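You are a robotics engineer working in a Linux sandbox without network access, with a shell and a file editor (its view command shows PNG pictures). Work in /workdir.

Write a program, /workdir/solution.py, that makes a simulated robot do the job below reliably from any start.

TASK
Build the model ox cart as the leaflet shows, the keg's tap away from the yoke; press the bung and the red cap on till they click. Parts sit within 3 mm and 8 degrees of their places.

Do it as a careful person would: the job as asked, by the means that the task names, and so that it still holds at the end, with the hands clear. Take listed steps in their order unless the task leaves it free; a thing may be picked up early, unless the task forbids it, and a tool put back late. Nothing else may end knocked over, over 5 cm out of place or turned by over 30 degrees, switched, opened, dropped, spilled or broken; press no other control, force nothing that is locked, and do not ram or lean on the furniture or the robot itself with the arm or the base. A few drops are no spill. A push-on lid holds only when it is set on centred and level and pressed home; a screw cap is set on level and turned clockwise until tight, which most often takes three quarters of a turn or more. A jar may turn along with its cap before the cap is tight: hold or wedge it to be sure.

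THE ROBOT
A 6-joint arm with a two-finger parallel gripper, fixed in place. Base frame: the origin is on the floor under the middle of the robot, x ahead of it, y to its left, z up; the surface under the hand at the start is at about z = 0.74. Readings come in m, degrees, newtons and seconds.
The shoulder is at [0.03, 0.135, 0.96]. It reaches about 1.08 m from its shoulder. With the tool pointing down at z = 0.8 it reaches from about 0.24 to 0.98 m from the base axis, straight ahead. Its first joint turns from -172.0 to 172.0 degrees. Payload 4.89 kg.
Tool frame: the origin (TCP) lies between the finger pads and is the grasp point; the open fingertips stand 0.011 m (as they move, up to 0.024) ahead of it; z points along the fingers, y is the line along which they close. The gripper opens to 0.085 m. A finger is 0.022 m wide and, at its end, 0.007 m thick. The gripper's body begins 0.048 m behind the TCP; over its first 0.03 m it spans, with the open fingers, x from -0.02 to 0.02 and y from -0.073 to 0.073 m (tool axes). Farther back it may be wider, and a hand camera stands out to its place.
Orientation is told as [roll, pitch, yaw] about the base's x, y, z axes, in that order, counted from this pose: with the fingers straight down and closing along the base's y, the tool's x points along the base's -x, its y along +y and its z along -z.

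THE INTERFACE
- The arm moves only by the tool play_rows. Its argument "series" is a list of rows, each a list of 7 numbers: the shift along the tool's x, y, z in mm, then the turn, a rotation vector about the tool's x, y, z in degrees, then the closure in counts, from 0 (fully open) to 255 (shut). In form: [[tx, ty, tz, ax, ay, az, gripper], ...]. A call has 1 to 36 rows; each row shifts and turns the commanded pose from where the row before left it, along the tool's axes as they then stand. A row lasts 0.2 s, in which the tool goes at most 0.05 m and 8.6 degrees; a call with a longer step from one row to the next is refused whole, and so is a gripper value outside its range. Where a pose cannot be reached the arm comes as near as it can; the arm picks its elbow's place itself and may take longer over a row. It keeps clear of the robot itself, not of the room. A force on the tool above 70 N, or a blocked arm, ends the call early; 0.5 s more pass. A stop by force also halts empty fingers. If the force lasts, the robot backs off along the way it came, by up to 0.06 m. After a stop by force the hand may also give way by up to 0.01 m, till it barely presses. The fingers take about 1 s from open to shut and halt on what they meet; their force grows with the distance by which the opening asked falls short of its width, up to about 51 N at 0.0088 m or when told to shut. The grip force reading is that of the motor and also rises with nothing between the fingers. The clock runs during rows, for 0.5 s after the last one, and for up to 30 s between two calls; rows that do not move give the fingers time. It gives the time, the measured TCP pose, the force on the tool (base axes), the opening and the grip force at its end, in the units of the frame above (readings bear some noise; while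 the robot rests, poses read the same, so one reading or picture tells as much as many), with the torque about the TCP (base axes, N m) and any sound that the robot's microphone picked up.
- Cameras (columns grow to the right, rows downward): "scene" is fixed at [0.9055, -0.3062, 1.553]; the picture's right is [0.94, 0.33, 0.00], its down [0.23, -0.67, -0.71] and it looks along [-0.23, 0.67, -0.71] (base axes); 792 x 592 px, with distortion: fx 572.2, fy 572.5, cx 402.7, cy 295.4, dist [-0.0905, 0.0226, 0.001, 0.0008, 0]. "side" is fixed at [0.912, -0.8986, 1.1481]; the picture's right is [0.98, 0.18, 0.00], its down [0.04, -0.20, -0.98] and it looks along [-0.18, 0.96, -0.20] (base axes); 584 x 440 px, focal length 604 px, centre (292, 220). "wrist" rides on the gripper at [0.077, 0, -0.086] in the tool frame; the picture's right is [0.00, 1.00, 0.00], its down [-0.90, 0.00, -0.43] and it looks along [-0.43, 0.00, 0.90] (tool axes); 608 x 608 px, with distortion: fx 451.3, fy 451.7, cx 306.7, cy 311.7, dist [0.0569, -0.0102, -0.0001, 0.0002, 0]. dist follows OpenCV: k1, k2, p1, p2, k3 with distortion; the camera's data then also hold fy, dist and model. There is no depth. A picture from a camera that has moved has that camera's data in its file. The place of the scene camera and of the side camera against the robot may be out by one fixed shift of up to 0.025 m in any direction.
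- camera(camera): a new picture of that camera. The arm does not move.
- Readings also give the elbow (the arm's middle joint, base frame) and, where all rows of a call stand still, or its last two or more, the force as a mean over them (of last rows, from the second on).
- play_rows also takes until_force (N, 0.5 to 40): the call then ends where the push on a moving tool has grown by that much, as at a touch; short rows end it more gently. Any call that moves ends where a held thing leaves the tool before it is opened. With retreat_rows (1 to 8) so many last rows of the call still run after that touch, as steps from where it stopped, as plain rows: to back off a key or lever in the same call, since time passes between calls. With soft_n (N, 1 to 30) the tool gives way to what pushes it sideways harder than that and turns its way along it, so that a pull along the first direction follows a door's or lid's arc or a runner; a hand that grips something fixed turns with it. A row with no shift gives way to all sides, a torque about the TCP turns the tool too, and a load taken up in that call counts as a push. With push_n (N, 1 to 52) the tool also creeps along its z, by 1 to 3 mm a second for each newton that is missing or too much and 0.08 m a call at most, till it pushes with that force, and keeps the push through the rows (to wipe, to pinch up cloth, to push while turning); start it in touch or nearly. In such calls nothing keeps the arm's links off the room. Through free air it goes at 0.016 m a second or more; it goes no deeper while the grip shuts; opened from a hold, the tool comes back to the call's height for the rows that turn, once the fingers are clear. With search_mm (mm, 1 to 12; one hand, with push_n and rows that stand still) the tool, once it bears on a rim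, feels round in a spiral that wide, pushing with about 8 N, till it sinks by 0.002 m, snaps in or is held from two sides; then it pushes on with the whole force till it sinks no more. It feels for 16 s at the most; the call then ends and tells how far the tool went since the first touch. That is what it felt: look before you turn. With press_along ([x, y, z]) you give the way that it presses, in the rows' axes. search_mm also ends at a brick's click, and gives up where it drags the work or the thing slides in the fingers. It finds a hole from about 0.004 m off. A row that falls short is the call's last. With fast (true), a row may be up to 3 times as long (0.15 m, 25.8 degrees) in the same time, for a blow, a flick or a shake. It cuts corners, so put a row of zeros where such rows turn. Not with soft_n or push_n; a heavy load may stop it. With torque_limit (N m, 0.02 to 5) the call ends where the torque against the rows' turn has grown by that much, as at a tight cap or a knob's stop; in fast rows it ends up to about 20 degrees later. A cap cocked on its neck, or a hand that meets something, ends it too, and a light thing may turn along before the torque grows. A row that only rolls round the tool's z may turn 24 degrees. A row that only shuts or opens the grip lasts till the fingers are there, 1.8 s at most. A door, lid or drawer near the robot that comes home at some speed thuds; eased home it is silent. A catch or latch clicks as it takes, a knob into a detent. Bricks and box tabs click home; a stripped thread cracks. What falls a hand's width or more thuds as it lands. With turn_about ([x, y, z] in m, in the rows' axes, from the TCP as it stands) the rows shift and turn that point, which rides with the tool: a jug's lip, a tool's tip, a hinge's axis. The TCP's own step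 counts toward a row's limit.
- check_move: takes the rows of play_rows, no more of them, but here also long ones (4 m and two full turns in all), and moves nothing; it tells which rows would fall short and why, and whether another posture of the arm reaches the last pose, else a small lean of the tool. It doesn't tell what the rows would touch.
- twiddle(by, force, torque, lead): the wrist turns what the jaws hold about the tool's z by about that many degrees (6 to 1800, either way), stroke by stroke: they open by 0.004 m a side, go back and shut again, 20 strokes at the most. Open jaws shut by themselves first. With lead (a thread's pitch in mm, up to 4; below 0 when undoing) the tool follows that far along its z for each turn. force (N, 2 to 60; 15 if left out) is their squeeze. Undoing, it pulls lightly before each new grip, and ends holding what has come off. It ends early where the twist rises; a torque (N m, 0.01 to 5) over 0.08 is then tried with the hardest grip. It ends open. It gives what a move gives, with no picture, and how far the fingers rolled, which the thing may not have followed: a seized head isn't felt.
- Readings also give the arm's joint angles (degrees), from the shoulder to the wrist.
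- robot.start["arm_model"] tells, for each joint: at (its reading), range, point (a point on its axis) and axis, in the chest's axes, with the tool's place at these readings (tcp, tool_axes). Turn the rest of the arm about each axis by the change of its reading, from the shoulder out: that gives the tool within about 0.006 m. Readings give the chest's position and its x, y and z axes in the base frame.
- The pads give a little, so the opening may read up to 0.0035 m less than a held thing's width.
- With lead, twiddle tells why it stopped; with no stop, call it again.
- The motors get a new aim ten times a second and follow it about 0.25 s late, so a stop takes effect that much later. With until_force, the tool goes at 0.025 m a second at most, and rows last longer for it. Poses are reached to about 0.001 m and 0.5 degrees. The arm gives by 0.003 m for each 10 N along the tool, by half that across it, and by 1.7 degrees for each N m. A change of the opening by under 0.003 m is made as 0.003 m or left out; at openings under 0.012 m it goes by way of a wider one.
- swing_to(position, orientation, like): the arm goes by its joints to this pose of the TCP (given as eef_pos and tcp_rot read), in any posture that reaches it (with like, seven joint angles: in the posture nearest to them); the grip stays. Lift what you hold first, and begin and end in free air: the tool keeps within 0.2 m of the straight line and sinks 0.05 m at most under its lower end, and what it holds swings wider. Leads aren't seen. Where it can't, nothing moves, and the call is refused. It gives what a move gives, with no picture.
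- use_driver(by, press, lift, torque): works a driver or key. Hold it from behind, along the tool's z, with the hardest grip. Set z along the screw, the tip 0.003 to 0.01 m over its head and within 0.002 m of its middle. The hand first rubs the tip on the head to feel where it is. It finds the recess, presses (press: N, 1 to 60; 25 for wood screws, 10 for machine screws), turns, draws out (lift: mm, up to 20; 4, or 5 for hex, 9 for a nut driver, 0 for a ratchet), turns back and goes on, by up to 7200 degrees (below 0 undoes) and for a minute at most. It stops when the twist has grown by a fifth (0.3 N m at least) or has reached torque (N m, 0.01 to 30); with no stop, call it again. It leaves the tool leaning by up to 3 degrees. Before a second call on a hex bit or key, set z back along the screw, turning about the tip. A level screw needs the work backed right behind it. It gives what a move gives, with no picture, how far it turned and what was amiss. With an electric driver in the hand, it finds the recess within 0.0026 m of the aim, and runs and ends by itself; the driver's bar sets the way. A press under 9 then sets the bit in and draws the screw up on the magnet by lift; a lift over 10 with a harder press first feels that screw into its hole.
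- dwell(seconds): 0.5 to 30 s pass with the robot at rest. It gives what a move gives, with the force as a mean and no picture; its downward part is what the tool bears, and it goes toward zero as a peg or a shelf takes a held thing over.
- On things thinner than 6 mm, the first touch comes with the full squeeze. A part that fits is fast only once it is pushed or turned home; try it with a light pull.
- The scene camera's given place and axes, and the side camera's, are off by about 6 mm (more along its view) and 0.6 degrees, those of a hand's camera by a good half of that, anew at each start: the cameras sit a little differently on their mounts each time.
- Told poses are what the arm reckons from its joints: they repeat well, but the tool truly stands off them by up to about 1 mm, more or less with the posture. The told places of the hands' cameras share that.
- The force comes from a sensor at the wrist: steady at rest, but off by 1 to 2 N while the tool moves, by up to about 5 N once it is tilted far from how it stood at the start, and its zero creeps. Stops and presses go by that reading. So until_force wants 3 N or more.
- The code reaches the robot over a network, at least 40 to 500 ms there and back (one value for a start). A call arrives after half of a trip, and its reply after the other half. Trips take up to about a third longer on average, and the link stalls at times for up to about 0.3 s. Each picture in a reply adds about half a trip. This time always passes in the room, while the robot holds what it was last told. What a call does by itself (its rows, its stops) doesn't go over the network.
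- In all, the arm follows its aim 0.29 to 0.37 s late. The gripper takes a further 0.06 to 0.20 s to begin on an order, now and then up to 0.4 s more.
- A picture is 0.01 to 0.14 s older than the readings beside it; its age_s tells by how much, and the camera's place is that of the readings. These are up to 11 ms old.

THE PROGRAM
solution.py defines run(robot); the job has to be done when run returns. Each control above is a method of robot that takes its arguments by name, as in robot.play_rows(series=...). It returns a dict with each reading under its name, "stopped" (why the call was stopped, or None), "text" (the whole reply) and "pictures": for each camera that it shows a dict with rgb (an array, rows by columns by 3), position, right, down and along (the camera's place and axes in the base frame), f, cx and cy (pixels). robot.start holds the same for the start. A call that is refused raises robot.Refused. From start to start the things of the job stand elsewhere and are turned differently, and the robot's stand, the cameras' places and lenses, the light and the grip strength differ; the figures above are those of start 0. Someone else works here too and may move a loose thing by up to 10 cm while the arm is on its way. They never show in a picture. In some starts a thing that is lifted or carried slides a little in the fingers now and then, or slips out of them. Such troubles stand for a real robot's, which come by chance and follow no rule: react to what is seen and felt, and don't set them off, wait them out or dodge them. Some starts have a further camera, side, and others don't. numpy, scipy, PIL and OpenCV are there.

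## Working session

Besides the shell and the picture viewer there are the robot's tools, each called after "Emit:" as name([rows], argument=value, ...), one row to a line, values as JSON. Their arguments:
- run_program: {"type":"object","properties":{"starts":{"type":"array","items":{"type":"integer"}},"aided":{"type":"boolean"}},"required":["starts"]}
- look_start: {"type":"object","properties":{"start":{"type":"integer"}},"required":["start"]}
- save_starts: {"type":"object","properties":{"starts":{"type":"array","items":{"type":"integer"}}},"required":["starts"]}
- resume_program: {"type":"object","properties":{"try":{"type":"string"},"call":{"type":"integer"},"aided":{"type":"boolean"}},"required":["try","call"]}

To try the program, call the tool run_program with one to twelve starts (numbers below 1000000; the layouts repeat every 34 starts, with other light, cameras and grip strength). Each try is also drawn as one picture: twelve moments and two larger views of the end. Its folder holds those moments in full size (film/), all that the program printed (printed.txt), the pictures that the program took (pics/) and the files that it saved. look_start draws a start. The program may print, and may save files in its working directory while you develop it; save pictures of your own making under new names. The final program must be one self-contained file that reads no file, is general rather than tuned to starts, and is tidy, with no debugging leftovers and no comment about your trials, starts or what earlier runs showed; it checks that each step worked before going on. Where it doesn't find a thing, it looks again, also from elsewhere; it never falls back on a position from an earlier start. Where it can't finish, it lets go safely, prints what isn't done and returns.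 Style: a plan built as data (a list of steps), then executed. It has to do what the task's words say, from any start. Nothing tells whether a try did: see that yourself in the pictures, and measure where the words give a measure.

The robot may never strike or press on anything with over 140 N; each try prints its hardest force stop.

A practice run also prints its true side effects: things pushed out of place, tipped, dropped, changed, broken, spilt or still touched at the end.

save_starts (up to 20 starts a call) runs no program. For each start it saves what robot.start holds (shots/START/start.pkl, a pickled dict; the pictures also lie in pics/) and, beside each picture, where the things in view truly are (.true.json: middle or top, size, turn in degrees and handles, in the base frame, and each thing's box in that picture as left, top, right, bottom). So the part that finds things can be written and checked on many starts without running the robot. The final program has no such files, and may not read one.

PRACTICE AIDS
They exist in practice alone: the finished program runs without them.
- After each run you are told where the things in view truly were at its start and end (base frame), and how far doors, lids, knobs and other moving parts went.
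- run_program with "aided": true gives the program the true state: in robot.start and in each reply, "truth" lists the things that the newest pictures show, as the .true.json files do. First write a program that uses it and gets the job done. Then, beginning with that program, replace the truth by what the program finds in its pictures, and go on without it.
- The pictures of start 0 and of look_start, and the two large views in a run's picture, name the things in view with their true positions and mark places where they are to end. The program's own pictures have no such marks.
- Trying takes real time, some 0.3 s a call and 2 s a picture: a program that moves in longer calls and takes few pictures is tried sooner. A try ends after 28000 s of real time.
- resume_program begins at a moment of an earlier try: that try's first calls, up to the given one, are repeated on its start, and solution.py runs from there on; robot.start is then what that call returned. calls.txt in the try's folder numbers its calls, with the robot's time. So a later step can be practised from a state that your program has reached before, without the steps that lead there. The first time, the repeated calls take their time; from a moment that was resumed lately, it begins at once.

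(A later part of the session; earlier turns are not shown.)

```bash
cd /workdir && cat src/h_scene.py src/z_dev.py
```

```text
# ---------------------------------------------------------------- keeping track of the table

KIT = {"keg": 1, "saddle": 2, "pin": 2, "bung": 1, "cap": 1}
MIDDLE, SPAN = np.array([520.0, 520.0, TABLE]), 750

# Sweeps over the table: the hand's distance from the robot, its bearing, its yaw against that bearing, its slant.
SWEEPS = [
    [(500, b, 0, 0) for b in (80, 48, 16)] + [(790, b, 0, 0) for b in range(2, 85, 16)]
    + [(700, b, 0, 35) for b in (68, 52, 36, 20)],
    [(800, b, 90, 0) for b in range(65, -20, -16)] + [(560, b, 70, 0) for b in (-15, 10, 35, 60)]
    + [(560, b, -90, 0) for b in (100, 75, 50, 25)] + [(800, b, -90, 0) for b in range(25, 100, 16)],
]


class Thing:
    """Something on the table, the host that it sits in or on, if any, and whether its pose is in doubt."""

    def __init__(self, kind, T, host=None):
        self.kind, self.shape, self.T, self.host, self.doubted = kind, SHAPES[kind], T, host, False

    def rides(self, other):
        return self.host is not None and (self.host is other or self.host.rides(other))

    @property
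    def middle(self):
        return apply(self.T, self.shape.middle)


def looking(yaw, slant=0):
    """The hand pointing down, slanted the way that its camera looks."""
    return turn(Z, yaw) @ TOOL_DOWN @ turn(Y, -slant)


def pads_view(pictures, mount, opening):
    """The mean of some pictures, in which only the fingers stay sharp, with the camera placed to fit their pads."""
    view = View(dict(pictures[0], rgb=sum(np.float32(p["rgb"]) for p in pictures) / len(pictures)), mount)
    pads, here = pads_shape(opening), np.eye(4)
    shifts = np.array([pose(mount[:3, :3] @ v) for v in np.mgrid[-12:13, -10:11, -16:17].reshape(3, -1).T])
    view.T = inv(shifts[Trace(pads, here, view).support(shifts).argmax()]) @ mount
    view.T = inv(fit(pads, here, [view], stiffness((3, 3, 3, 0.5, 0.5, 0.5)), (), (4, 3, 2, 2), pivot=view.T[:3, 3])) @ view.T
    view.tool = here
    return view


def adjusted(mount, sights):
    """Refines the camera's mount together with the poses of sights, each a (shape, pose, views, others, spread)."""
    first, poses = [mount] + [s[1] for s in sights], [mount] + [s[1] for s in sights]
    stiff = 1 / np.square(np.concatenate([(4, 4, 4, 0.7, 0.7, 0.7)] + [s[4] for s in sights]))
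    for reach in (6, 4, 3, 2, 2):
        H, g = np.diag(stiff), stiff * np.concatenate([offset(T, U, 0 * X) for T, U in zip(poses, first)])
        for number, (shape, _, views, others, _) in enumerate(sights, 1):
            for view in views:
                view.T = view.tool @ poses[0]
                trace = Trace(shape, poses[number], view, others).search(reach)
                miss, weight, points, across = trace.errors(poses[number], max(1.5, 1.2 * reach))
                J = np.zeros((len(miss), len(stiff)))
                J[:, :6] = -gradient(points, across, view.T[:3, 3]) @ np.kron(np.eye(2), view.tool[:3, :3])
                J[:, 6 * number:6 * number + 6] = gradient(points, across, poses[number][:3, 3])
                weight = weight / (0.6 * reach) ** 2
                H, g = H + J.T @ (J * weight[:, None]), g + J.T @ (weight * miss)
        poses = [nudged(T, step) for T, step in zip(poses, np.linalg.solve(H, g).reshape(-1, 6))]
    return poses


class Scene:
    """What is known of the things, and the looking that keeps it up to date."""

    def __init__(self, robot):
        self.arm = Arm(robot)
        self.waypoint = self.arm.aim
        self.told = self.mount = inv(self.arm.at) @ camera_pose(robot.start["pictures"]["wrist"])
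        self.things, self.laid_out, self.decoys, self.palette = [], [], [], None
        self.held = self.in_hand = None

    def all(self, *kinds):
        return [t for t in self.things if t.kind in kinds]

    def bodies(self, *without):
        return [(t.shape, t.T) for t in self.things if t not in without and t is not self.held]

    def family(self, thing):
        return [t for t in self.things if t is thing or t.rides(thing)]

    def room(self, without=None):
        return Room(self.arm.kinematics, self.bodies(*self.family(without), *self.family(self.held)))

    def move(self, thing, T):
        for rider in self.things:
            if rider.host is thing:
                self.move(rider, T @ inv(thing.T) @ rider.T)
        thing.T = T

    def travel(self, T, wary=0):
        if np.isnan(self.arm.kinematics.joints(self.arm.aim)[0]):
            self.arm.line(self.waypoint)
        load = self.held and (self.held.shape, self.in_hand)
        poses = route(self.room(), self.arm.aim, T, self.arm.opening, load)
        if poses is None:
            raise Blocked("there is no free way for the arm")
        self.arm.follow(poses, wary)
        self.waypoint = T

    def view(self, picture):
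        tool = camera_pose(picture) @ inv(self.told)
        return View(picture, tool @ self.mount, tool, [(hand_shape(round(self.arm.opening), False), tool)])

    def picture(self):
        """Takes a picture. The arm's readings are made to agree with its place, which is what things are measured from."""
        picture = self.arm.picture()
        self.arm.reckon_from(camera_pose(picture) @ inv(self.told))
        return picture

    def look(self):
        return self.view(self.picture())

    def tour(self, stops):
        """Pictures from those of some tool poses that the arm can get to."""
        self.arm.open_to(85)
        pictures = []
        for T in stops:
            try:
                self.travel(T)
            except Blocked:
                continue
            pictures.append(self.picture())
        return pictures

    def sweep(self, number):
        return self.tour([pose(reach * heading(at) + (TABLE + 320) * Z, looking(at + yaw, slant))
                          for reach, at, yaw, slant in SWEEPS[number % len(SWEEPS)]])

    def vantages(self, thing, count, distance, slants=(0, 20)):
        """Tool poses from which the camera has a good look at a thing, from different sides."""
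        room, others, target, options = self.room(), self.bodies(thing), thing.middle, []
        for yaw, slant, more in itertools.product(range(0, 360, 30), slants, (0, 70, 150)):
            R = looking(yaw, slant)
            along = R @ self.mount[:3, :3] @ unit((0, -0.1, 1))
            T = pose(target - (distance + more) * along - R @ self.mount[:3, 3], R)
            options.append((0.6 * self.arm.kinematics.strain(T) + more / 50 + rotvec(R @ self.arm.aim[:3, :3].T)[2] ** 2 / 4e4, T, along))
        points = apply(thing.T, thing.shape.dots[::12])

        @functools.cache
        def flaw(number):
            T = options[number][1]
            if room.clearance(T, 85) < 19:
                return np.inf
            hidden = np.zeros(len(points), bool)
            for shape, U in others:
                hidden |= shape.hides(apply(inv(U), points), apply(inv(U) @ T, self.mount[:3, 3]))
            return 10 * hidden.mean()

        chosen = []
        for _ in range(count):
            costs = [cost + sum(max(0, 50 - angle(along, options[c][2])) / 7 for c in chosen) for cost, _, along in options]
            best = (np.inf, None)
            for number in np.argsort(costs):
                if costs[number] < best[0] and number not in chosen:
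                    best = min(best, (costs[number] + flaw(number), number), key=lambda b: b[0])
            if best[1] is not None:
                chosen.append(best[1])
        return [options[number][1] for number in chosen]

    def views_of(self, thing, count, distance, slants=(0, 20)):
        return [self.view(p) for p in self.tour(self.vantages(thing, count, distance, slants))]

    def spot(self, kind, views, centre=MIDDLE, span=SPAN, thing=None):
        """The merit and the pose of a thing in the views: of a known one, or else of one more of its kind."""
        others = self.bodies(*self.family(thing))
        fixtures = [(t.shape, t.T) for t in self.all("frame", *RACKS) if kind in PINCHES]
        starts = ([thing.T] if thing else []) + guesses(kind, views, others, fixtures, self.palette, centre, span)
        starts = [T for T in starts if all(np.linalg.norm(apply(T, SHAPES[kind].middle) - d) > 15 for d in self.decoys)]
        return best_fit(kind, starts, views, others, self.palette)

    def add_fixtures(self, views):
        for kind in ("frame", *RACKS):
            if not self.all(kind):
                value, T = self.spot(kind if kind == "frame" else "full " + kind, views)
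                if value > 0.5:
                    rack = Thing(kind, T)
                    self.things += [rack] + [Thing(RACKS[kind], T @ U, rack) for _, U in SEATS.get(RACKS.get(kind), [])]
        for _ in range(2 - len(self.all("leaflet"))):
            others = self.bodies()
            hems = guesses("hem", views, others, [], self.palette, MIDDLE, SPAN)
            value, T = max((leaflet_at(hem, views, others, self.palette) for hem in hems), key=lambda f: f[0], default=(0, None))
            if value > 0.35:
                self.things.append(Thing("leaflet", T))

    def add_parts(self, views):
        for kind, count in KIT.items():
            for _ in range(count - len(self.all(kind))):
                value, T = self.spot(kind, views)
                self.things.append(Thing(kind, T if value > 0.3 else pose(MIDDLE - 100 * Z)))

    def calibrate(self, pads, views):
        fixtures = self.all("frame", *RACKS)
        sights = [(t.shape, t.T, views, self.bodies(t), (5, 5, 1, 0.05, 0.05, 3)) for t in fixtures]
        sights.append((pads_shape(round(self.arm.opening, 1)), np.eye(4), [pads], (), (0.6, 0.6, 0.3, 0.2, 0.15, 0.4)))
        mount, *poses, shift = adjusted(self.mount, sights)
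        for thing, T in zip(fixtures, poses):
            self.move(thing, T)
        for view in views:
            view.T = view.tool @ mount
        self.mount, self.told = inv(shift) @ mount, inv(shift) @ self.told

    def survey(self):
        """Finds how the camera sits, the cart's frame, the racks, the leaflets and the loose parts."""
        pictures = self.sweep(0)
        pads = pads_view(pictures, self.told, round(self.arm.opening, 1))
        self.mount, views = pads.T, []
        for number in range(1, len(SWEEPS) + 1):
            views += [self.view(p) for p in pictures]
            self.palette = palette_from(views)
            self.add_fixtures(views)
            if len(self.all("frame", *RACKS)) > len(RACKS) or number == len(SWEEPS):
                break
            pictures = self.sweep(number)
        if not self.all("frame"):
            raise Setback("the cart's frame is not to be seen")
        views += self.views_of(self.all("frame")[0], 4, 340, [0])
        self.calibrate(pads, views)
        self.add_parts(views)
        self.laid_out = self.bodies()

    def inspect(self, thing):
        """Looks at a thing from close by. Gives the views if it is where it was thought to be, or near it."""
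        for _ in range(2):
            views = self.views_of(thing, 3 if thing.kind == "keg" else 2, 170 + 1.1 * thing.shape.radius)
            value, T = self.spot(thing.kind, views, thing.middle, 125, thing)
            if value < 0.5:
                return None
            moved = np.linalg.norm(apply(T, thing.shape.middle) - thing.middle)
            self.move(thing, T)
            if moved < 35:
                break
        thing.doubted = False
        return views

    def locate(self, thing):
        """Looks for a thing where it was last, then round about, then all over the table."""
        self.decoys = []
        if self.inspect(thing):
            return
        for number in range(-1, len(SWEEPS)):
            if number < 0:
                views, region = self.views_of(thing, 3, 400, (0, 25)), (thing.middle, 320)
            else:
                views, region = [self.view(p) for p in self.sweep(number + 1)], (MIDDLE, SPAN)
            for _ in range(3):
                value, T = self.spot(thing.kind, views, *region, thing)
                if value < 0.35:
                    break
                self.move(thing, T)
                if self.inspect(thing):
                    return
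                self.decoys.append(apply(T, thing.shape.middle))
        raise Setback(f"a {thing.kind} is not to be seen")

    def refresh(self):
        """Looks over the table for things that have been moved."""
        views = [self.view(p) for p in self.sweep(0)]
        for thing in self.things:
            others = self.bodies(thing)
            if not thing.host and thing.kind != "leaflet" and merit(thing.shape, thing.T, views, others, self.palette) < 0.4:
                value, T = self.spot(thing.kind, views, thing.middle, 130, thing)
                if value > 0.4:
                    self.move(thing, T)
        self.add_fixtures(views)

    def refit(self, thing, views, spread, others, reaches=(8, 5, 3, 2)):
        """Corrects a thing's pose from some views, and tells whether they show it there."""
        T = fit(thing.shape, thing.T, views, stiffness(spread), others, reaches)
        seen = merit(thing.shape, T, views, others, self.palette) > 0.4
        if seen:
            self.move(thing, T)
        return seen

    def free_places(self, part, count):
        """Bare bits of table among the things, handy for the arm, on which a part can be laid down."""
        grid = np.c_[np.mgrid[0:1000:25, -100:1000:25].reshape(2, -1).T, np.full(40 * 44, TABLE)]
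        known = ConvexHull(np.concatenate([apply(T, shape.corners)[:, :2] for shape, T in self.bodies() + self.laid_out]))
        inside = -(grid[:, :2] @ known.equations[:, :2].T + known.equations[:, 2]).max(1)
        space = np.min([gaps(grid + up * Z, self.bodies(part), 200) for up in (1, 60, 120)], 0) - part.shape.radius
        costs = np.abs(np.linalg.norm(grid[:, :2], axis=1) - 640) / 8 - np.minimum(space, 80)
        costs += np.linalg.norm(grid - part.middle, axis=1) / 12 - np.minimum(inside, 70)
        costs[(space < 12) | (inside < 10 + part.shape.radius / 2)] = np.inf
        places = []
        while len(places) < count and costs.min() < np.inf:
            places.append(grid[costs.argmin()])
            costs[np.linalg.norm(grid - places[-1], axis=1) < 105] = np.inf
        return places


# ======== dev hooks
import pickle, time, traceback, os
np.set_printoptions(precision=2, suppress=True, linewidth=200)
LOG = open('log.txt', 'w'); EV = []; T0 = time.time(); NP = [0]; B = [None]; NC = [0]
def P(*a): print(f'[{NC[0]} p{NP[0]} {time.time()-T0:.0f}s]', *a, file=LOG, flush=True)
def d6(A, Bb): return np.r_[Bb[:3, 3] - A[:3, 3], rotvec(Bb[:3, :3] @ A[:3, :3].T)]
def wrap(cls, name):
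    def deco(f):
        old = getattr(cls, name)
        setattr(cls, name, lambda self, *a, **k: f(old, self, *a, **k))
    return deco
def snap(tag, **k):
    sc = B[0].scene
    EV.append(dict(tag=tag, pic=NP[0], call=NC[0], mount=sc.mount, told=sc.told, opening=sc.arm.opening, in_hand=sc.in_hand, held=sc.things.index(sc.held) if sc.held else None,
                   fitted={n: sc.things.index(t) for n, t in B[0].done.items() if t in sc.things},
                   things=[(t.kind, t.T, sc.things.index(t.host) if t.host in sc.things else None) for t in sc.things], **k))
    pickle.dump(EV, open('ev.pkl', 'wb'))
AG = [0, 0]; _agreement = agreement
def agreement(shape, *a):
    r = _agreement(shape, *a)
    if B[0] and B[0].scene.held and shape is B[0].scene.held.shape: AG[:] = max(AG[0], r[0]), AG[1] + 1
    return r
class Spy:
    def __init__(s, r): s.r = r; s.start = r.start; s.Refused = r.Refused; s.truth = None
    def camera(s, **k):
        r = s.r.camera(**k); NP[0] += 1; NC[0] += 1; p = r['pictures'][k['camera']]; s.truth = r.get('truth')
        os.makedirs('mine', exist_ok=True)
        pickle.dump(dict(p, rgb=cv2.imencode('.jpg', np.asarray(p['rgb']), [1, 98, cv2.IMWRITE_JPEG_SAMPLING_FACTOR, cv2.IMWRITE_JPEG_SAMPLING_FACTOR_444])[1], truth=s.truth), open(f'mine/{NP[0]}.pkl', 'wb')); return r
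    def play_rows(s, **k):
        r = s.r.play_rows(**k); NC[0] += 1
        extra = [l for l in r['text'].split('\n') if not l.startswith(('t:', 'eef', 'tcp', 'contact', 'wrist', 'grip', 'joint', 'elbow', 'chest', 'mean', 'stopped in row'))]
        if extra or (r['stopped'] and 'as was asked' not in r['stopped']): P('  TEXT', r['stopped'], extra, r['contact_force'])
        return r
@wrap(Builder, '__init__')
def _(old, s, robot): old(s, Spy(robot)); B[0] = s
@wrap(Scene, 'survey')
def _(old, s):
    old(s); P('survey', s.mount[:3, 3], s.arm.shift, [(t.kind, t.middle[:2].round().tolist()) for t in s.things if not t.host]); snap('survey'); pickle.dump(s.palette.astype('f2'), open('pal.pkl', 'wb'))
@wrap(Scene, 'spot')
def _(old, s, kind, views, *a, **k):
    v, T = old(s, kind, views, *a, **k); th = k.get('thing') or (a[2] if len(a) > 2 else None)
    P('  spot', kind, len(views), round(v, 2), '' if T is None else d6(th.T, T) if th else T[:3, 3].round()); snap('spot', kind=kind, n=len(views), T=T); return v, T
@wrap(Scene, 'refit')
def _(old, s, thing, view, spread, others, *a):
    T = thing.T; ok = old(s, thing, view, spread, others, *a)
    P('  refit', thing.kind, ok, round(merit(thing.shape, thing.T, view, others, s.palette), 2), d6(T, thing.T)); snap('refit'); return ok
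@wrap(Builder, 'take')
def _(old, s, part):
    move = s.move
    P('take', part.kind, part.middle, 'cost', round(move.cost, 1), 'tilt', round(angle(move.take.tool[:3, 2], -Z)), round(angle(move.put.tool[:3, 2], -Z)), move.grasp.pinch[:3], 'open', move.take.opening, move.put.opening)
    old(s, part); P('  held', round(s.arm.opening, 1), s.arm.force, d6(inv(move.grasp.T), s.scene.in_hand))
@wrap(Builder, 'sight')
def _(old, s, *a):
    T = s.scene.in_hand; AG[:] = 0, 0; r = old(s, *a); P('  sight', round(AG[0], 2), AG[1], d6(T, s.scene.in_hand)); snap('sight'); return r
@wrap(Arm, 'feel')
def _(old, s, T, force, *a):
    e = d6(s.aim, s.at); r = old(s, T, force, *a); P('  feel', force, r, 'before', e[:3], 'after', d6(T, s.at), s.force); return r
@wrap(Builder, 'sits')
def _(old, s, step, part, views):
    r = old(s, step, part, views); g = nearest_alike(part.kind, s.goal(step)[0], part.T); D = inv(g) @ part.T
    P('  sits', part.kind, r, round(merit(part.shape, part.T, views, s.scene.bodies(part), s.scene.palette), 2), D[:3, 3], rotvec(D[:3, :3])); snap('sits'); return r
@wrap(Arm, 'play')
def _(old, s, poses, **o):
    a = s.at; r = old(s, poses, **o)
    if 'push_n' in o: P('  push', o['push_n'], d6(a, s.at)[:3], s.force)
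    return r
@wrap(Arm, 'bear')
def _(old, s, f):
    a = s.at; old(s, f); P('  bear', f, d6(a, s.at), s.force)
@wrap(Arm, 'reckon_from')
def _(old, s, T):
    d = d6(s.at, T); old(s, T)
    if np.abs(d[:3]).max() > 1.0 or np.abs(d[3:]).max() > 0.3: P('  reckon', d)
@wrap(Builder, 'build')
def _(old, s):
    r = old(s); snap('end'); return r
_run = run
def run(robot):
    try: _run(robot)
    except Exception: P(traceback.format_exc()); print(traceback.format_exc()[-600:])
    P('end')
_print = print
def print(*a, **k):
    _print(*a, **k)
    if 'file' not in k: P('PRINT', *a)
```

```bash
cd /workdir && cat src/a_geo.py src/c_models.py
```

```text
import contextlib
import functools
import itertools
import re
from collections import namedtuple

import cv2
import numpy as np
from scipy.spatial import ConvexHull
from scipy.spatial.transform import Rotation

X, Y, Z = np.eye(3)
TOOL_DOWN = np.diag([-1.0, 1.0, -1.0])


# ---------------------------------------------------------------- geometry (mm, degrees, 4 x 4 poses)

def unit(v):
    v = np.asarray(v, float)
    return v / (np.linalg.norm(v, axis=-1, keepdims=True) + 1e-12)


def dot(a, b):
    return (a * b).sum(-1)


def pose(p=(0, 0, 0), R=None):
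    T = np.eye(4)
    T[:3, 3] = p
    if R is not None:
        T[:3, :3] = R
    return T


def turn(axis, degrees):
    return cv2.Rodrigues(unit(axis) * np.radians(degrees))[0]


def rotvec(R):
    return Rotation.from_matrix(R).as_rotvec(degrees=True)


def from_rotvec(v):
    return cv2.Rodrigues(np.radians(np.asarray(v, float)))[0]


def inv(T):
    return pose(-T[:3, :3].T @ T[:3, 3], T[:3, :3].T)


def apply(T, points):
    return np.asarray(points, float) @ T[:3, :3].T + T[:3, 3]


def shifted(T, v):
    return pose(T[:3, 3] + v, T[:3, :3])


def heading(degrees):
    return np.array([np.cos(np.radians(degrees)), np.sin(np.radians(degrees)), 0.0])


def bearing(v):
    return np.degrees(np.arctan2(v[1], v[0]))


def angle(a, b):
    return np.degrees(np.arccos(np.clip(unit(a) @ unit(b), -1, 1)))


def apart(A, B):
    """Distance and angle between two poses."""
    return np.linalg.norm(A[:3, 3] - B[:3, 3]), np.linalg.norm(rotvec(A[:3, :3].T @ B[:3, :3]))


def between(A, B, s):
    R = A[:3, :3] @ from_rotvec(s * rotvec(A[:3, :3].T @ B[:3, :3]))
    return pose((1 - s) * A[:3, 3] + s * B[:3, 3], R)


def swing(a, b):
    """The least rotation that takes direction a to direction b."""
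    return turn(np.cross(a, b), angle(a, b))


def pivoted(T, R, point):
    """T turned by R about one of its own points."""
    return pose(apply(T, point) - R @ T[:3, :3] @ point, R @ T[:3, :3])


def axes(z, y):
    """The rotation with this z axis and a y axis as near as can be to y."""
    z = unit(z)
    x = unit(np.cross(y, z))
    return np.c_[x, np.cross(z, x), z]


# ---------------------------------------------------------------- the arm's kinematics

class Kinematics:
    UPPER, FORE, SIDE, WRIST, TOOL = 425.0, 392.0, 134.0, 100.0, 242.0
    LOW = np.array([-165, -90, 12, 20, 28, -173])
    HIGH = np.array([165, 105, 155, 240, 143, 173])

    def __init__(self, start):
        self.base = 1000 * (np.array(start["chest position"]) + start["arm_model"]["point"][0])

    def joints(self, T):
        """Joint angles with the elbow up for one tool pose or many; NaN out of reach."""
        z = T[..., :3, 2]
        c = T[..., :3, 3] - self.TOOL * z - self.base
        r = np.hypot(c[..., 0], c[..., 1])
        q1 = np.arctan2(c[..., 1], c[..., 0]) - np.arcsin(self.SIDE / np.maximum(r, self.SIDE))
        e = np.cos(q1)[..., None] * X + np.sin(q1)[..., None] * Y
        pitch = np.arctan2(-dot(z, e), -z[..., 2])
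        w = np.cos(pitch)[..., None] * e - np.sin(pitch)[..., None] * Z
        u = c - self.WRIST * w
        k = (dot(u, e) ** 2 + u[..., 2] ** 2 - self.UPPER ** 2 - self.FORE ** 2) / (2 * self.UPPER * self.FORE)
        q3 = np.arccos(k.clip(-1, 1))
        q2 = np.arctan2(dot(u, e), u[..., 2]) - np.arctan2(self.FORE * np.sin(q3), self.UPPER + self.FORE * k)
        q5 = np.arccos((z[..., 1] * e[..., 0] - z[..., 0] * e[..., 1]).clip(-1, 1))
        q6 = np.arctan2(dot(w, T[..., :3, 1]), -dot(w, T[..., :3, 0]))
        q = np.degrees(np.stack([q1, q2, q3, q2 + q3 - pitch, q5, q6], -1))
        fine = np.all((q > self.LOW) & (q < self.HIGH), -1) & (r > self.SIDE + 60)
        return np.where(fine[..., None], q, np.nan)

    def strain(self, T):
        """How awkward tool poses are: tilted, or near the joints' ends; infinite out of reach."""
        q = self.joints(T)
        spare = np.minimum(q - self.LOW, self.HIGH - q) / (10, 10, 25, 10, 10, 10)
        tilt = np.degrees(np.arccos((-T[..., 2, 2]).clip(-1, 1)))
        return np.nan_to_num((tilt / 28) ** 2 + 4 * (np.maximum(1 - spare, 0) ** 2).sum(-1), nan=np.inf, posinf=np.inf)

    def links(self, q):
        """Tool pose, and the places of the elbow and the three wrist joints."""
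        q1, q2, q3, q4, q5, q6 = np.radians(q)
        e, n = np.array([np.cos(q1), np.sin(q1), 0]), np.array([-np.sin(q1), np.cos(q1), 0])
        pitch = q2 + q3 - q4
        elbow = self.base + self.UPPER * (np.sin(q2) * e + np.cos(q2) * Z)
        first = elbow + self.FORE * (np.sin(q2 + q3) * e + np.cos(q2 + q3) * Z)
        w = np.cos(pitch) * e - np.sin(pitch) * Z
        z = np.sin(q5) * (-np.sin(pitch) * e - np.cos(pitch) * Z) + np.cos(q5) * n
        x = -np.cos(q6) * w - np.sin(q6) * np.cross(z, w)
        second = first + self.SIDE * n
        third = second + self.WRIST * w
        return pose(third + self.TOOL * z, np.c_[x, np.cross(z, x), z]), np.array([elbow, first, second, third])


def told_pose(reply):
    R = Rotation.from_euler("xyz", reply["tcp_rot"], degrees=True).as_matrix() @ TOOL_DOWN
    return pose(1000 * np.array(reply["eef_pos"]), R)


# ---------------------------------------------------------------- the kit, its racks and the gripper

TABLE, REACH = 740.0, 1170.0
ACROSS = pose(R=np.c_[Y, Z, X])
STAKE_HOLES = [(x, y) for x in (-109, -45, 19) for y in (-41, 41)]
RACK_HOLES = [(x, y) for x in (-50, 0, 50) for y in (-25, 25)]


def frame_shape():
    s = Shape()
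    s.box((-155, 155), (-100, 100), (0, 14.6), "dark")
    s.prism([(-130, -50), (39.5, -50), (62.5, -36.2), (86, -8.7), (86, 8.7), (62.5, 36.2), (39.5, 50), (-130, 50)],
            90, 104, "bed")
    s.box((86, 152.3), (-8.7, 8.7), (90, 104), "bed")
    s.box((130.4, 140.4), (-5, 5), (104, 115.6), "pale")
    s.lathe([(2.75, 115.6), (2.75, 125), (2, 126)], "pale", pose((135.4, 0, 0)))
    for hole in STAKE_HOLES:
        s.opening(circle(4.85, 16) + hole, 104)
    for x in (-73, -17):
        s.opening(rectangle(x - 5.5, x + 5.5, -14.5, 14.5), 104)
    for side in (-1, 1):
        s.lathe([(8, 50), (8, 102), (5.7, 105)], "pale", lying(side * Y, at=(-45, 0, 78)), 32)
        s.bore(3.1, side * 91.8, 0, 8, pose((-45, 0, 78), turn(Z, 90)))
    s.lathe([(12.5, -50), (12.5, 50)], None, lying(Y, at=(-45, 0, 78)))
    s.lathe([(5.8, 14.6), (5.8, 90)], None, pose((105.5, 0, 0)))
    s.box((-65, -25), (-25, 25), (14.6, 90), seen=False)
    return s.done()


def wheel_rack_shape():
    s = Shape()
    s.box((-55, 55), (-60, 60), (0, 7), "blue")
    for y in (-49, -27, 27, 49):
        s.box((-50, 50), (y - 3.7, y + 3.7), (7, 27), "blue")
    return s.done()


def stake_rack_shape():
    s = Shape()
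    s.box((-70, 140), (-45, 45), (0, 28), "blue")
    for y in (-25, 25):
        s.opening(circle(3.3, 12) + (110, y), 28)
    return s.done()


def board_shape():
    s = Shape()
    s.box((-215, 25), (-90, 90), (0, 18), "blue")
    for x in (-185, -135):
        s.opening(rectangle(x - 6, x + 6, -62.8, -33.2), 18)
    s.opening(circle(6.5, 16) + (-60, 50), 18)
    for y in (28.5, 71.5):
        s.box((-164.5, -105.5), (y - 3.5, y + 3.5), (18, 23), "blue")
    s.box((-9, 9), (-11, 11), (18, 52), "blue", seen=False)
    return s.done()


def leaflet_shape():
    s = Shape()
    s.box((-214, 214), (0, 315), (-1, 1), "white", pose((0, 0, 1), turn(X, 59)))
    s.box((-214, 214), (0, 190), (0, 2), "white")
    for x in (-140, 140):
        s.prism([(0, 0), (190, 0), (103, 171)], x - 1, x + 1, None, ACROSS, seen=False)
    return s.done()


def hem_shape():
    """The white strip along which a leaflet's stand meets the table."""
    s = Shape()
    s.box((-214, 214), (0, 16), (0, 2), "white", seen=False)
    return s.done()


def wheel_shape():
    s = Shape()
    s.lathe([(58, -6), (58, 6)], "dark", n=64)
    s.lathe([(14, -15), (14, 15)], "bed")
    for side in (-1, 1):
        s.opening(circle(8.65), 15, lying(side * Z, Y))
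    return s.done().repaint("iron", lambda x, y, z: np.hypot(x, y) > 55)


def peg_shape(head, shank, paint):
    s = Shape()
    s.lathe(head, paint)
    s.lathe(shank, paint, rings=[0])
    return s.done()


def saddle_shape():
    s = Shape()
    s.prism(mirrored([(29, 0), (29, 21), (26, 21), (13, 8)]), -7, 7, "pale", ACROSS)
    s.prism(mirrored([(11.5, -11), (14, -8.5), (14, 0)]), -4.8, 4.8, "pale", ACROSS)
    return s.done()


def keg_shape(body):
    s = Shape()
    half = [(28.5, 10), (27.8, 25), (27.4, 31.2), (25.9, 41), (25.3, 47.2), (23.9, 50.2)]
    s.lathe([(r, -x) for r, x in half[::-1]] + half, "oak" if body else None, lying(X), 48,
            [0, 1, 2, 3, 4, 7, 8, 9, 10, 11], body)
    s.bore(6.25, 0, 0, 28.5, np.eye(4))
    s.lathe([(2.9, -71), (2.9, -50.2)], "brass", lying(X, at=(0, 0, -11.2)), 12, [])
    s.lathe([(4.4, -15), (4.4, -4)], "brass", pose((-60, 0, 0)), 12)
    s.box((-61, -59), (-7.4, 7.4), (-3.7, 3.9), "brass")
    s.lathe([(2.9, -21), (2.9, -11.2)], "brass", pose((-71, 0, 0)), 12, [0])
    return s.done().repaint("iron", lambda x, y, z: (np.abs(np.abs(np.abs(x) - 36) - 8) < 3) & (np.hypot(y, z) > 24))


def yoke_shape():
    s = Shape()
    s.prism(mirrored([(18, 0), (34, 4), (56, 4), (72, -1), (72, 13), (56, 18), (34, 18), (18, 14)]), -10, 10,
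            "pale", ACROSS)
    s.opening(rectangle(-5.7, 5.7, -5.7, 5.7), 14)
    for y in (-61.2, -29, 29, 61.2):
        s.lathe([(2.2, -25), (2.2, 3)], "dark", pose((0, y, 0)), 12, [0])
    return s.done()


def cap_shape():
    s = Shape()
    s.lathe([(9, 0), (9, 12), (8.2, 15.4), (5.8, 18.1), (2.3, 19.7), (0.5, 20)], "red")
    return s.done()


def fingertip(opening):
    """How far the fingertips stand ahead of the TCP."""
    return np.sqrt(57.5 ** 2 - (opening / 2 - 5.7) ** 2) - 33.0


@functools.cache
def pads_shape(opening):
    """The two finger pads, in the tool frame."""
    s = Shape()
    a = np.radians(np.arange(0, 91, 15))
    outline = mirrored([(11, -37.4), *np.c_[6 + 5 * np.cos(a), 5 * np.sin(a) - 5]])
    for side in (-1, 1):
        T = pose((0, side * opening / 2, fingertip(opening)), np.c_[side * X, Z, -side * Y])
        s.prism(outline, -6.5, -1.5, T=T)
        metal = len(s.lines)
        s.prism(outline, -1.5, 0, T=T)
        for line in s.lines[metal:]:
            line[:, 12] = 0
        s.box((-7, 7), (-40, -9), (-13.5, -5.5), T=T, seen=False)
        s.box((-7, 7), (-60, -38.4), (-30, -2), T=T, seen=False)
    return s.done()


@functools.cache
def hand_shape(opening, camera=True):
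    """The room that the gripper takes up, in the tool frame."""
    s, w, t = Shape(), opening / 2, fingertip(opening)
    for side in (-1, 1):
        T = pose(R=np.c_[side * Y, Z, side * X])
        s.box((w, w + 7.5), (t - 38, t), (-11, 11), T=T, seen=False)
        s.prism([(w + 6, t - 40), (w + 20, t - 40), (w + 14, t - 14), (w + 6, t - 6)], -9, 9, T=T, seen=False)
        s.prism([(w, t - 60), (w + 35, t - 60), (w + 35, t - 46), (w + 20, t - 35), (w, t - 38)], -16, 16,
                T=T, seen=False)
        s.solid([(y, z, x) for x in (-21, 21) for y, z in
                 [(0, -98), (72, -98), (76, -70), (w + 35, t - 50), (w + 2, t - 46), (0, -60)]], T=T)
    if camera:
        s.lathe([(48, -200), (48, -100), (42, -70), (30, -50)], n=32, seen=False)
        s.box((20, 98), (-24, 24), (-118, -68), seen=False)
        s.box((-62, -20), (-24, 24), (-140, -90), seen=False)
    return s.done()


SHAPES = {
    "frame": frame_shape(), "wheel rack": wheel_rack_shape(), "stake rack": stake_rack_shape(),
    "board": board_shape(), "leaflet": leaflet_shape(), "hem": hem_shape(),
    "wheel": wheel_shape(), "saddle": saddle_shape(),
    "keg": keg_shape(True), "fittings": keg_shape(False), "yoke": yoke_shape(), "cap": cap_shape(),
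    "pin": peg_shape([(6.5, 0), (6.5, 18), (4.2, 20)], [(1.1, -22), (2.75, -18), (2.75, 0)], "brass"),
    "bung": peg_shape([(9, 0), (9, 15), (7, 17)], [(4.3, -8), (5.75, -6), (5.75, 0)], "dark"),
    "stake": peg_shape([(6.5, 0), (6, 71), (4.1, 75)], [(3, -12), (4.5, -10), (4.5, 0)], "pale"),
}

# Where the racks hold things upright.
SEATS = {
    "wheel": [("wheel rack", lying(Y, at=(0, y, 65))) for y in (-38, 38)],
    "stake": [("stake rack", pose((x, y, 28))) for x, y in RACK_HOLES],
    "pin": [("stake rack", pose((110, y, 28))) for y in (-25, 25)],
    "saddle": [("board", pose((x, -48, 18))) for x in (-185, -135)],
    "bung": [("board", pose((-60, 50, 18)))],
    "yoke": [("board", pose((0, 0, 52)))],
}
RACKS = {"board": "yoke", "stake rack": "stake", "wheel rack": "wheel"}


def stocked(rack):
    """A rack together with the parts that come in it."""
    s = Shape()
    for shape, T in [(SHAPES[rack], np.eye(4))] + [(SHAPES[RACKS[rack]], T) for _, T in SEATS[RACKS[rack]]]:
        for solid, paint in zip(shape.solids, shape.paints):
            s.solid(solid, paint, T)
        s.line(T, *np.split(shape.edges[:, :12], 4, 1), shape.edges[:, 12])
    return s.done()


SHAPES.update({"full " + rack: stocked(rack) for rack in RACKS})


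def resting(kind, *turns):
    """Poses in which a thing lies on level ground, with its middle over the origin."""
    shape = SHAPES[kind]
    return [pose(-R @ shape.middle * (1, 1, 0) - (shape.corners @ R[2]).min() * Z, R) for R in turns]


UPRIGHT, ON_SIDE, ON_END, ON_HEAD = np.eye(3), turn(Y, 90), turn(X, 90), turn(Y, 180)
RESTS = {kind: resting(kind, *turns) for kind, turns in {
    **{kind: [UPRIGHT] for kind in SHAPES},
    "wheel": [UPRIGHT, ON_SIDE], "pin": [ON_SIDE], "bung": [ON_SIDE, ON_HEAD, UPRIGHT], "stake": [ON_SIDE],
    "cap": [UPRIGHT, ON_SIDE], "saddle": [UPRIGHT, ON_SIDE, ON_END, ON_HEAD], "yoke": [ON_SIDE, ON_END, ON_HEAD, UPRIGHT],
    "keg": [ON_SIDE] + [turn(X, roll) for roll in np.arange(0, 360, 22.5)]}.items()}
STEADY_RESTS = {kind: rests[:-1] if kind in ("bung", "yoke") else rests for kind, rests in RESTS.items()}
```

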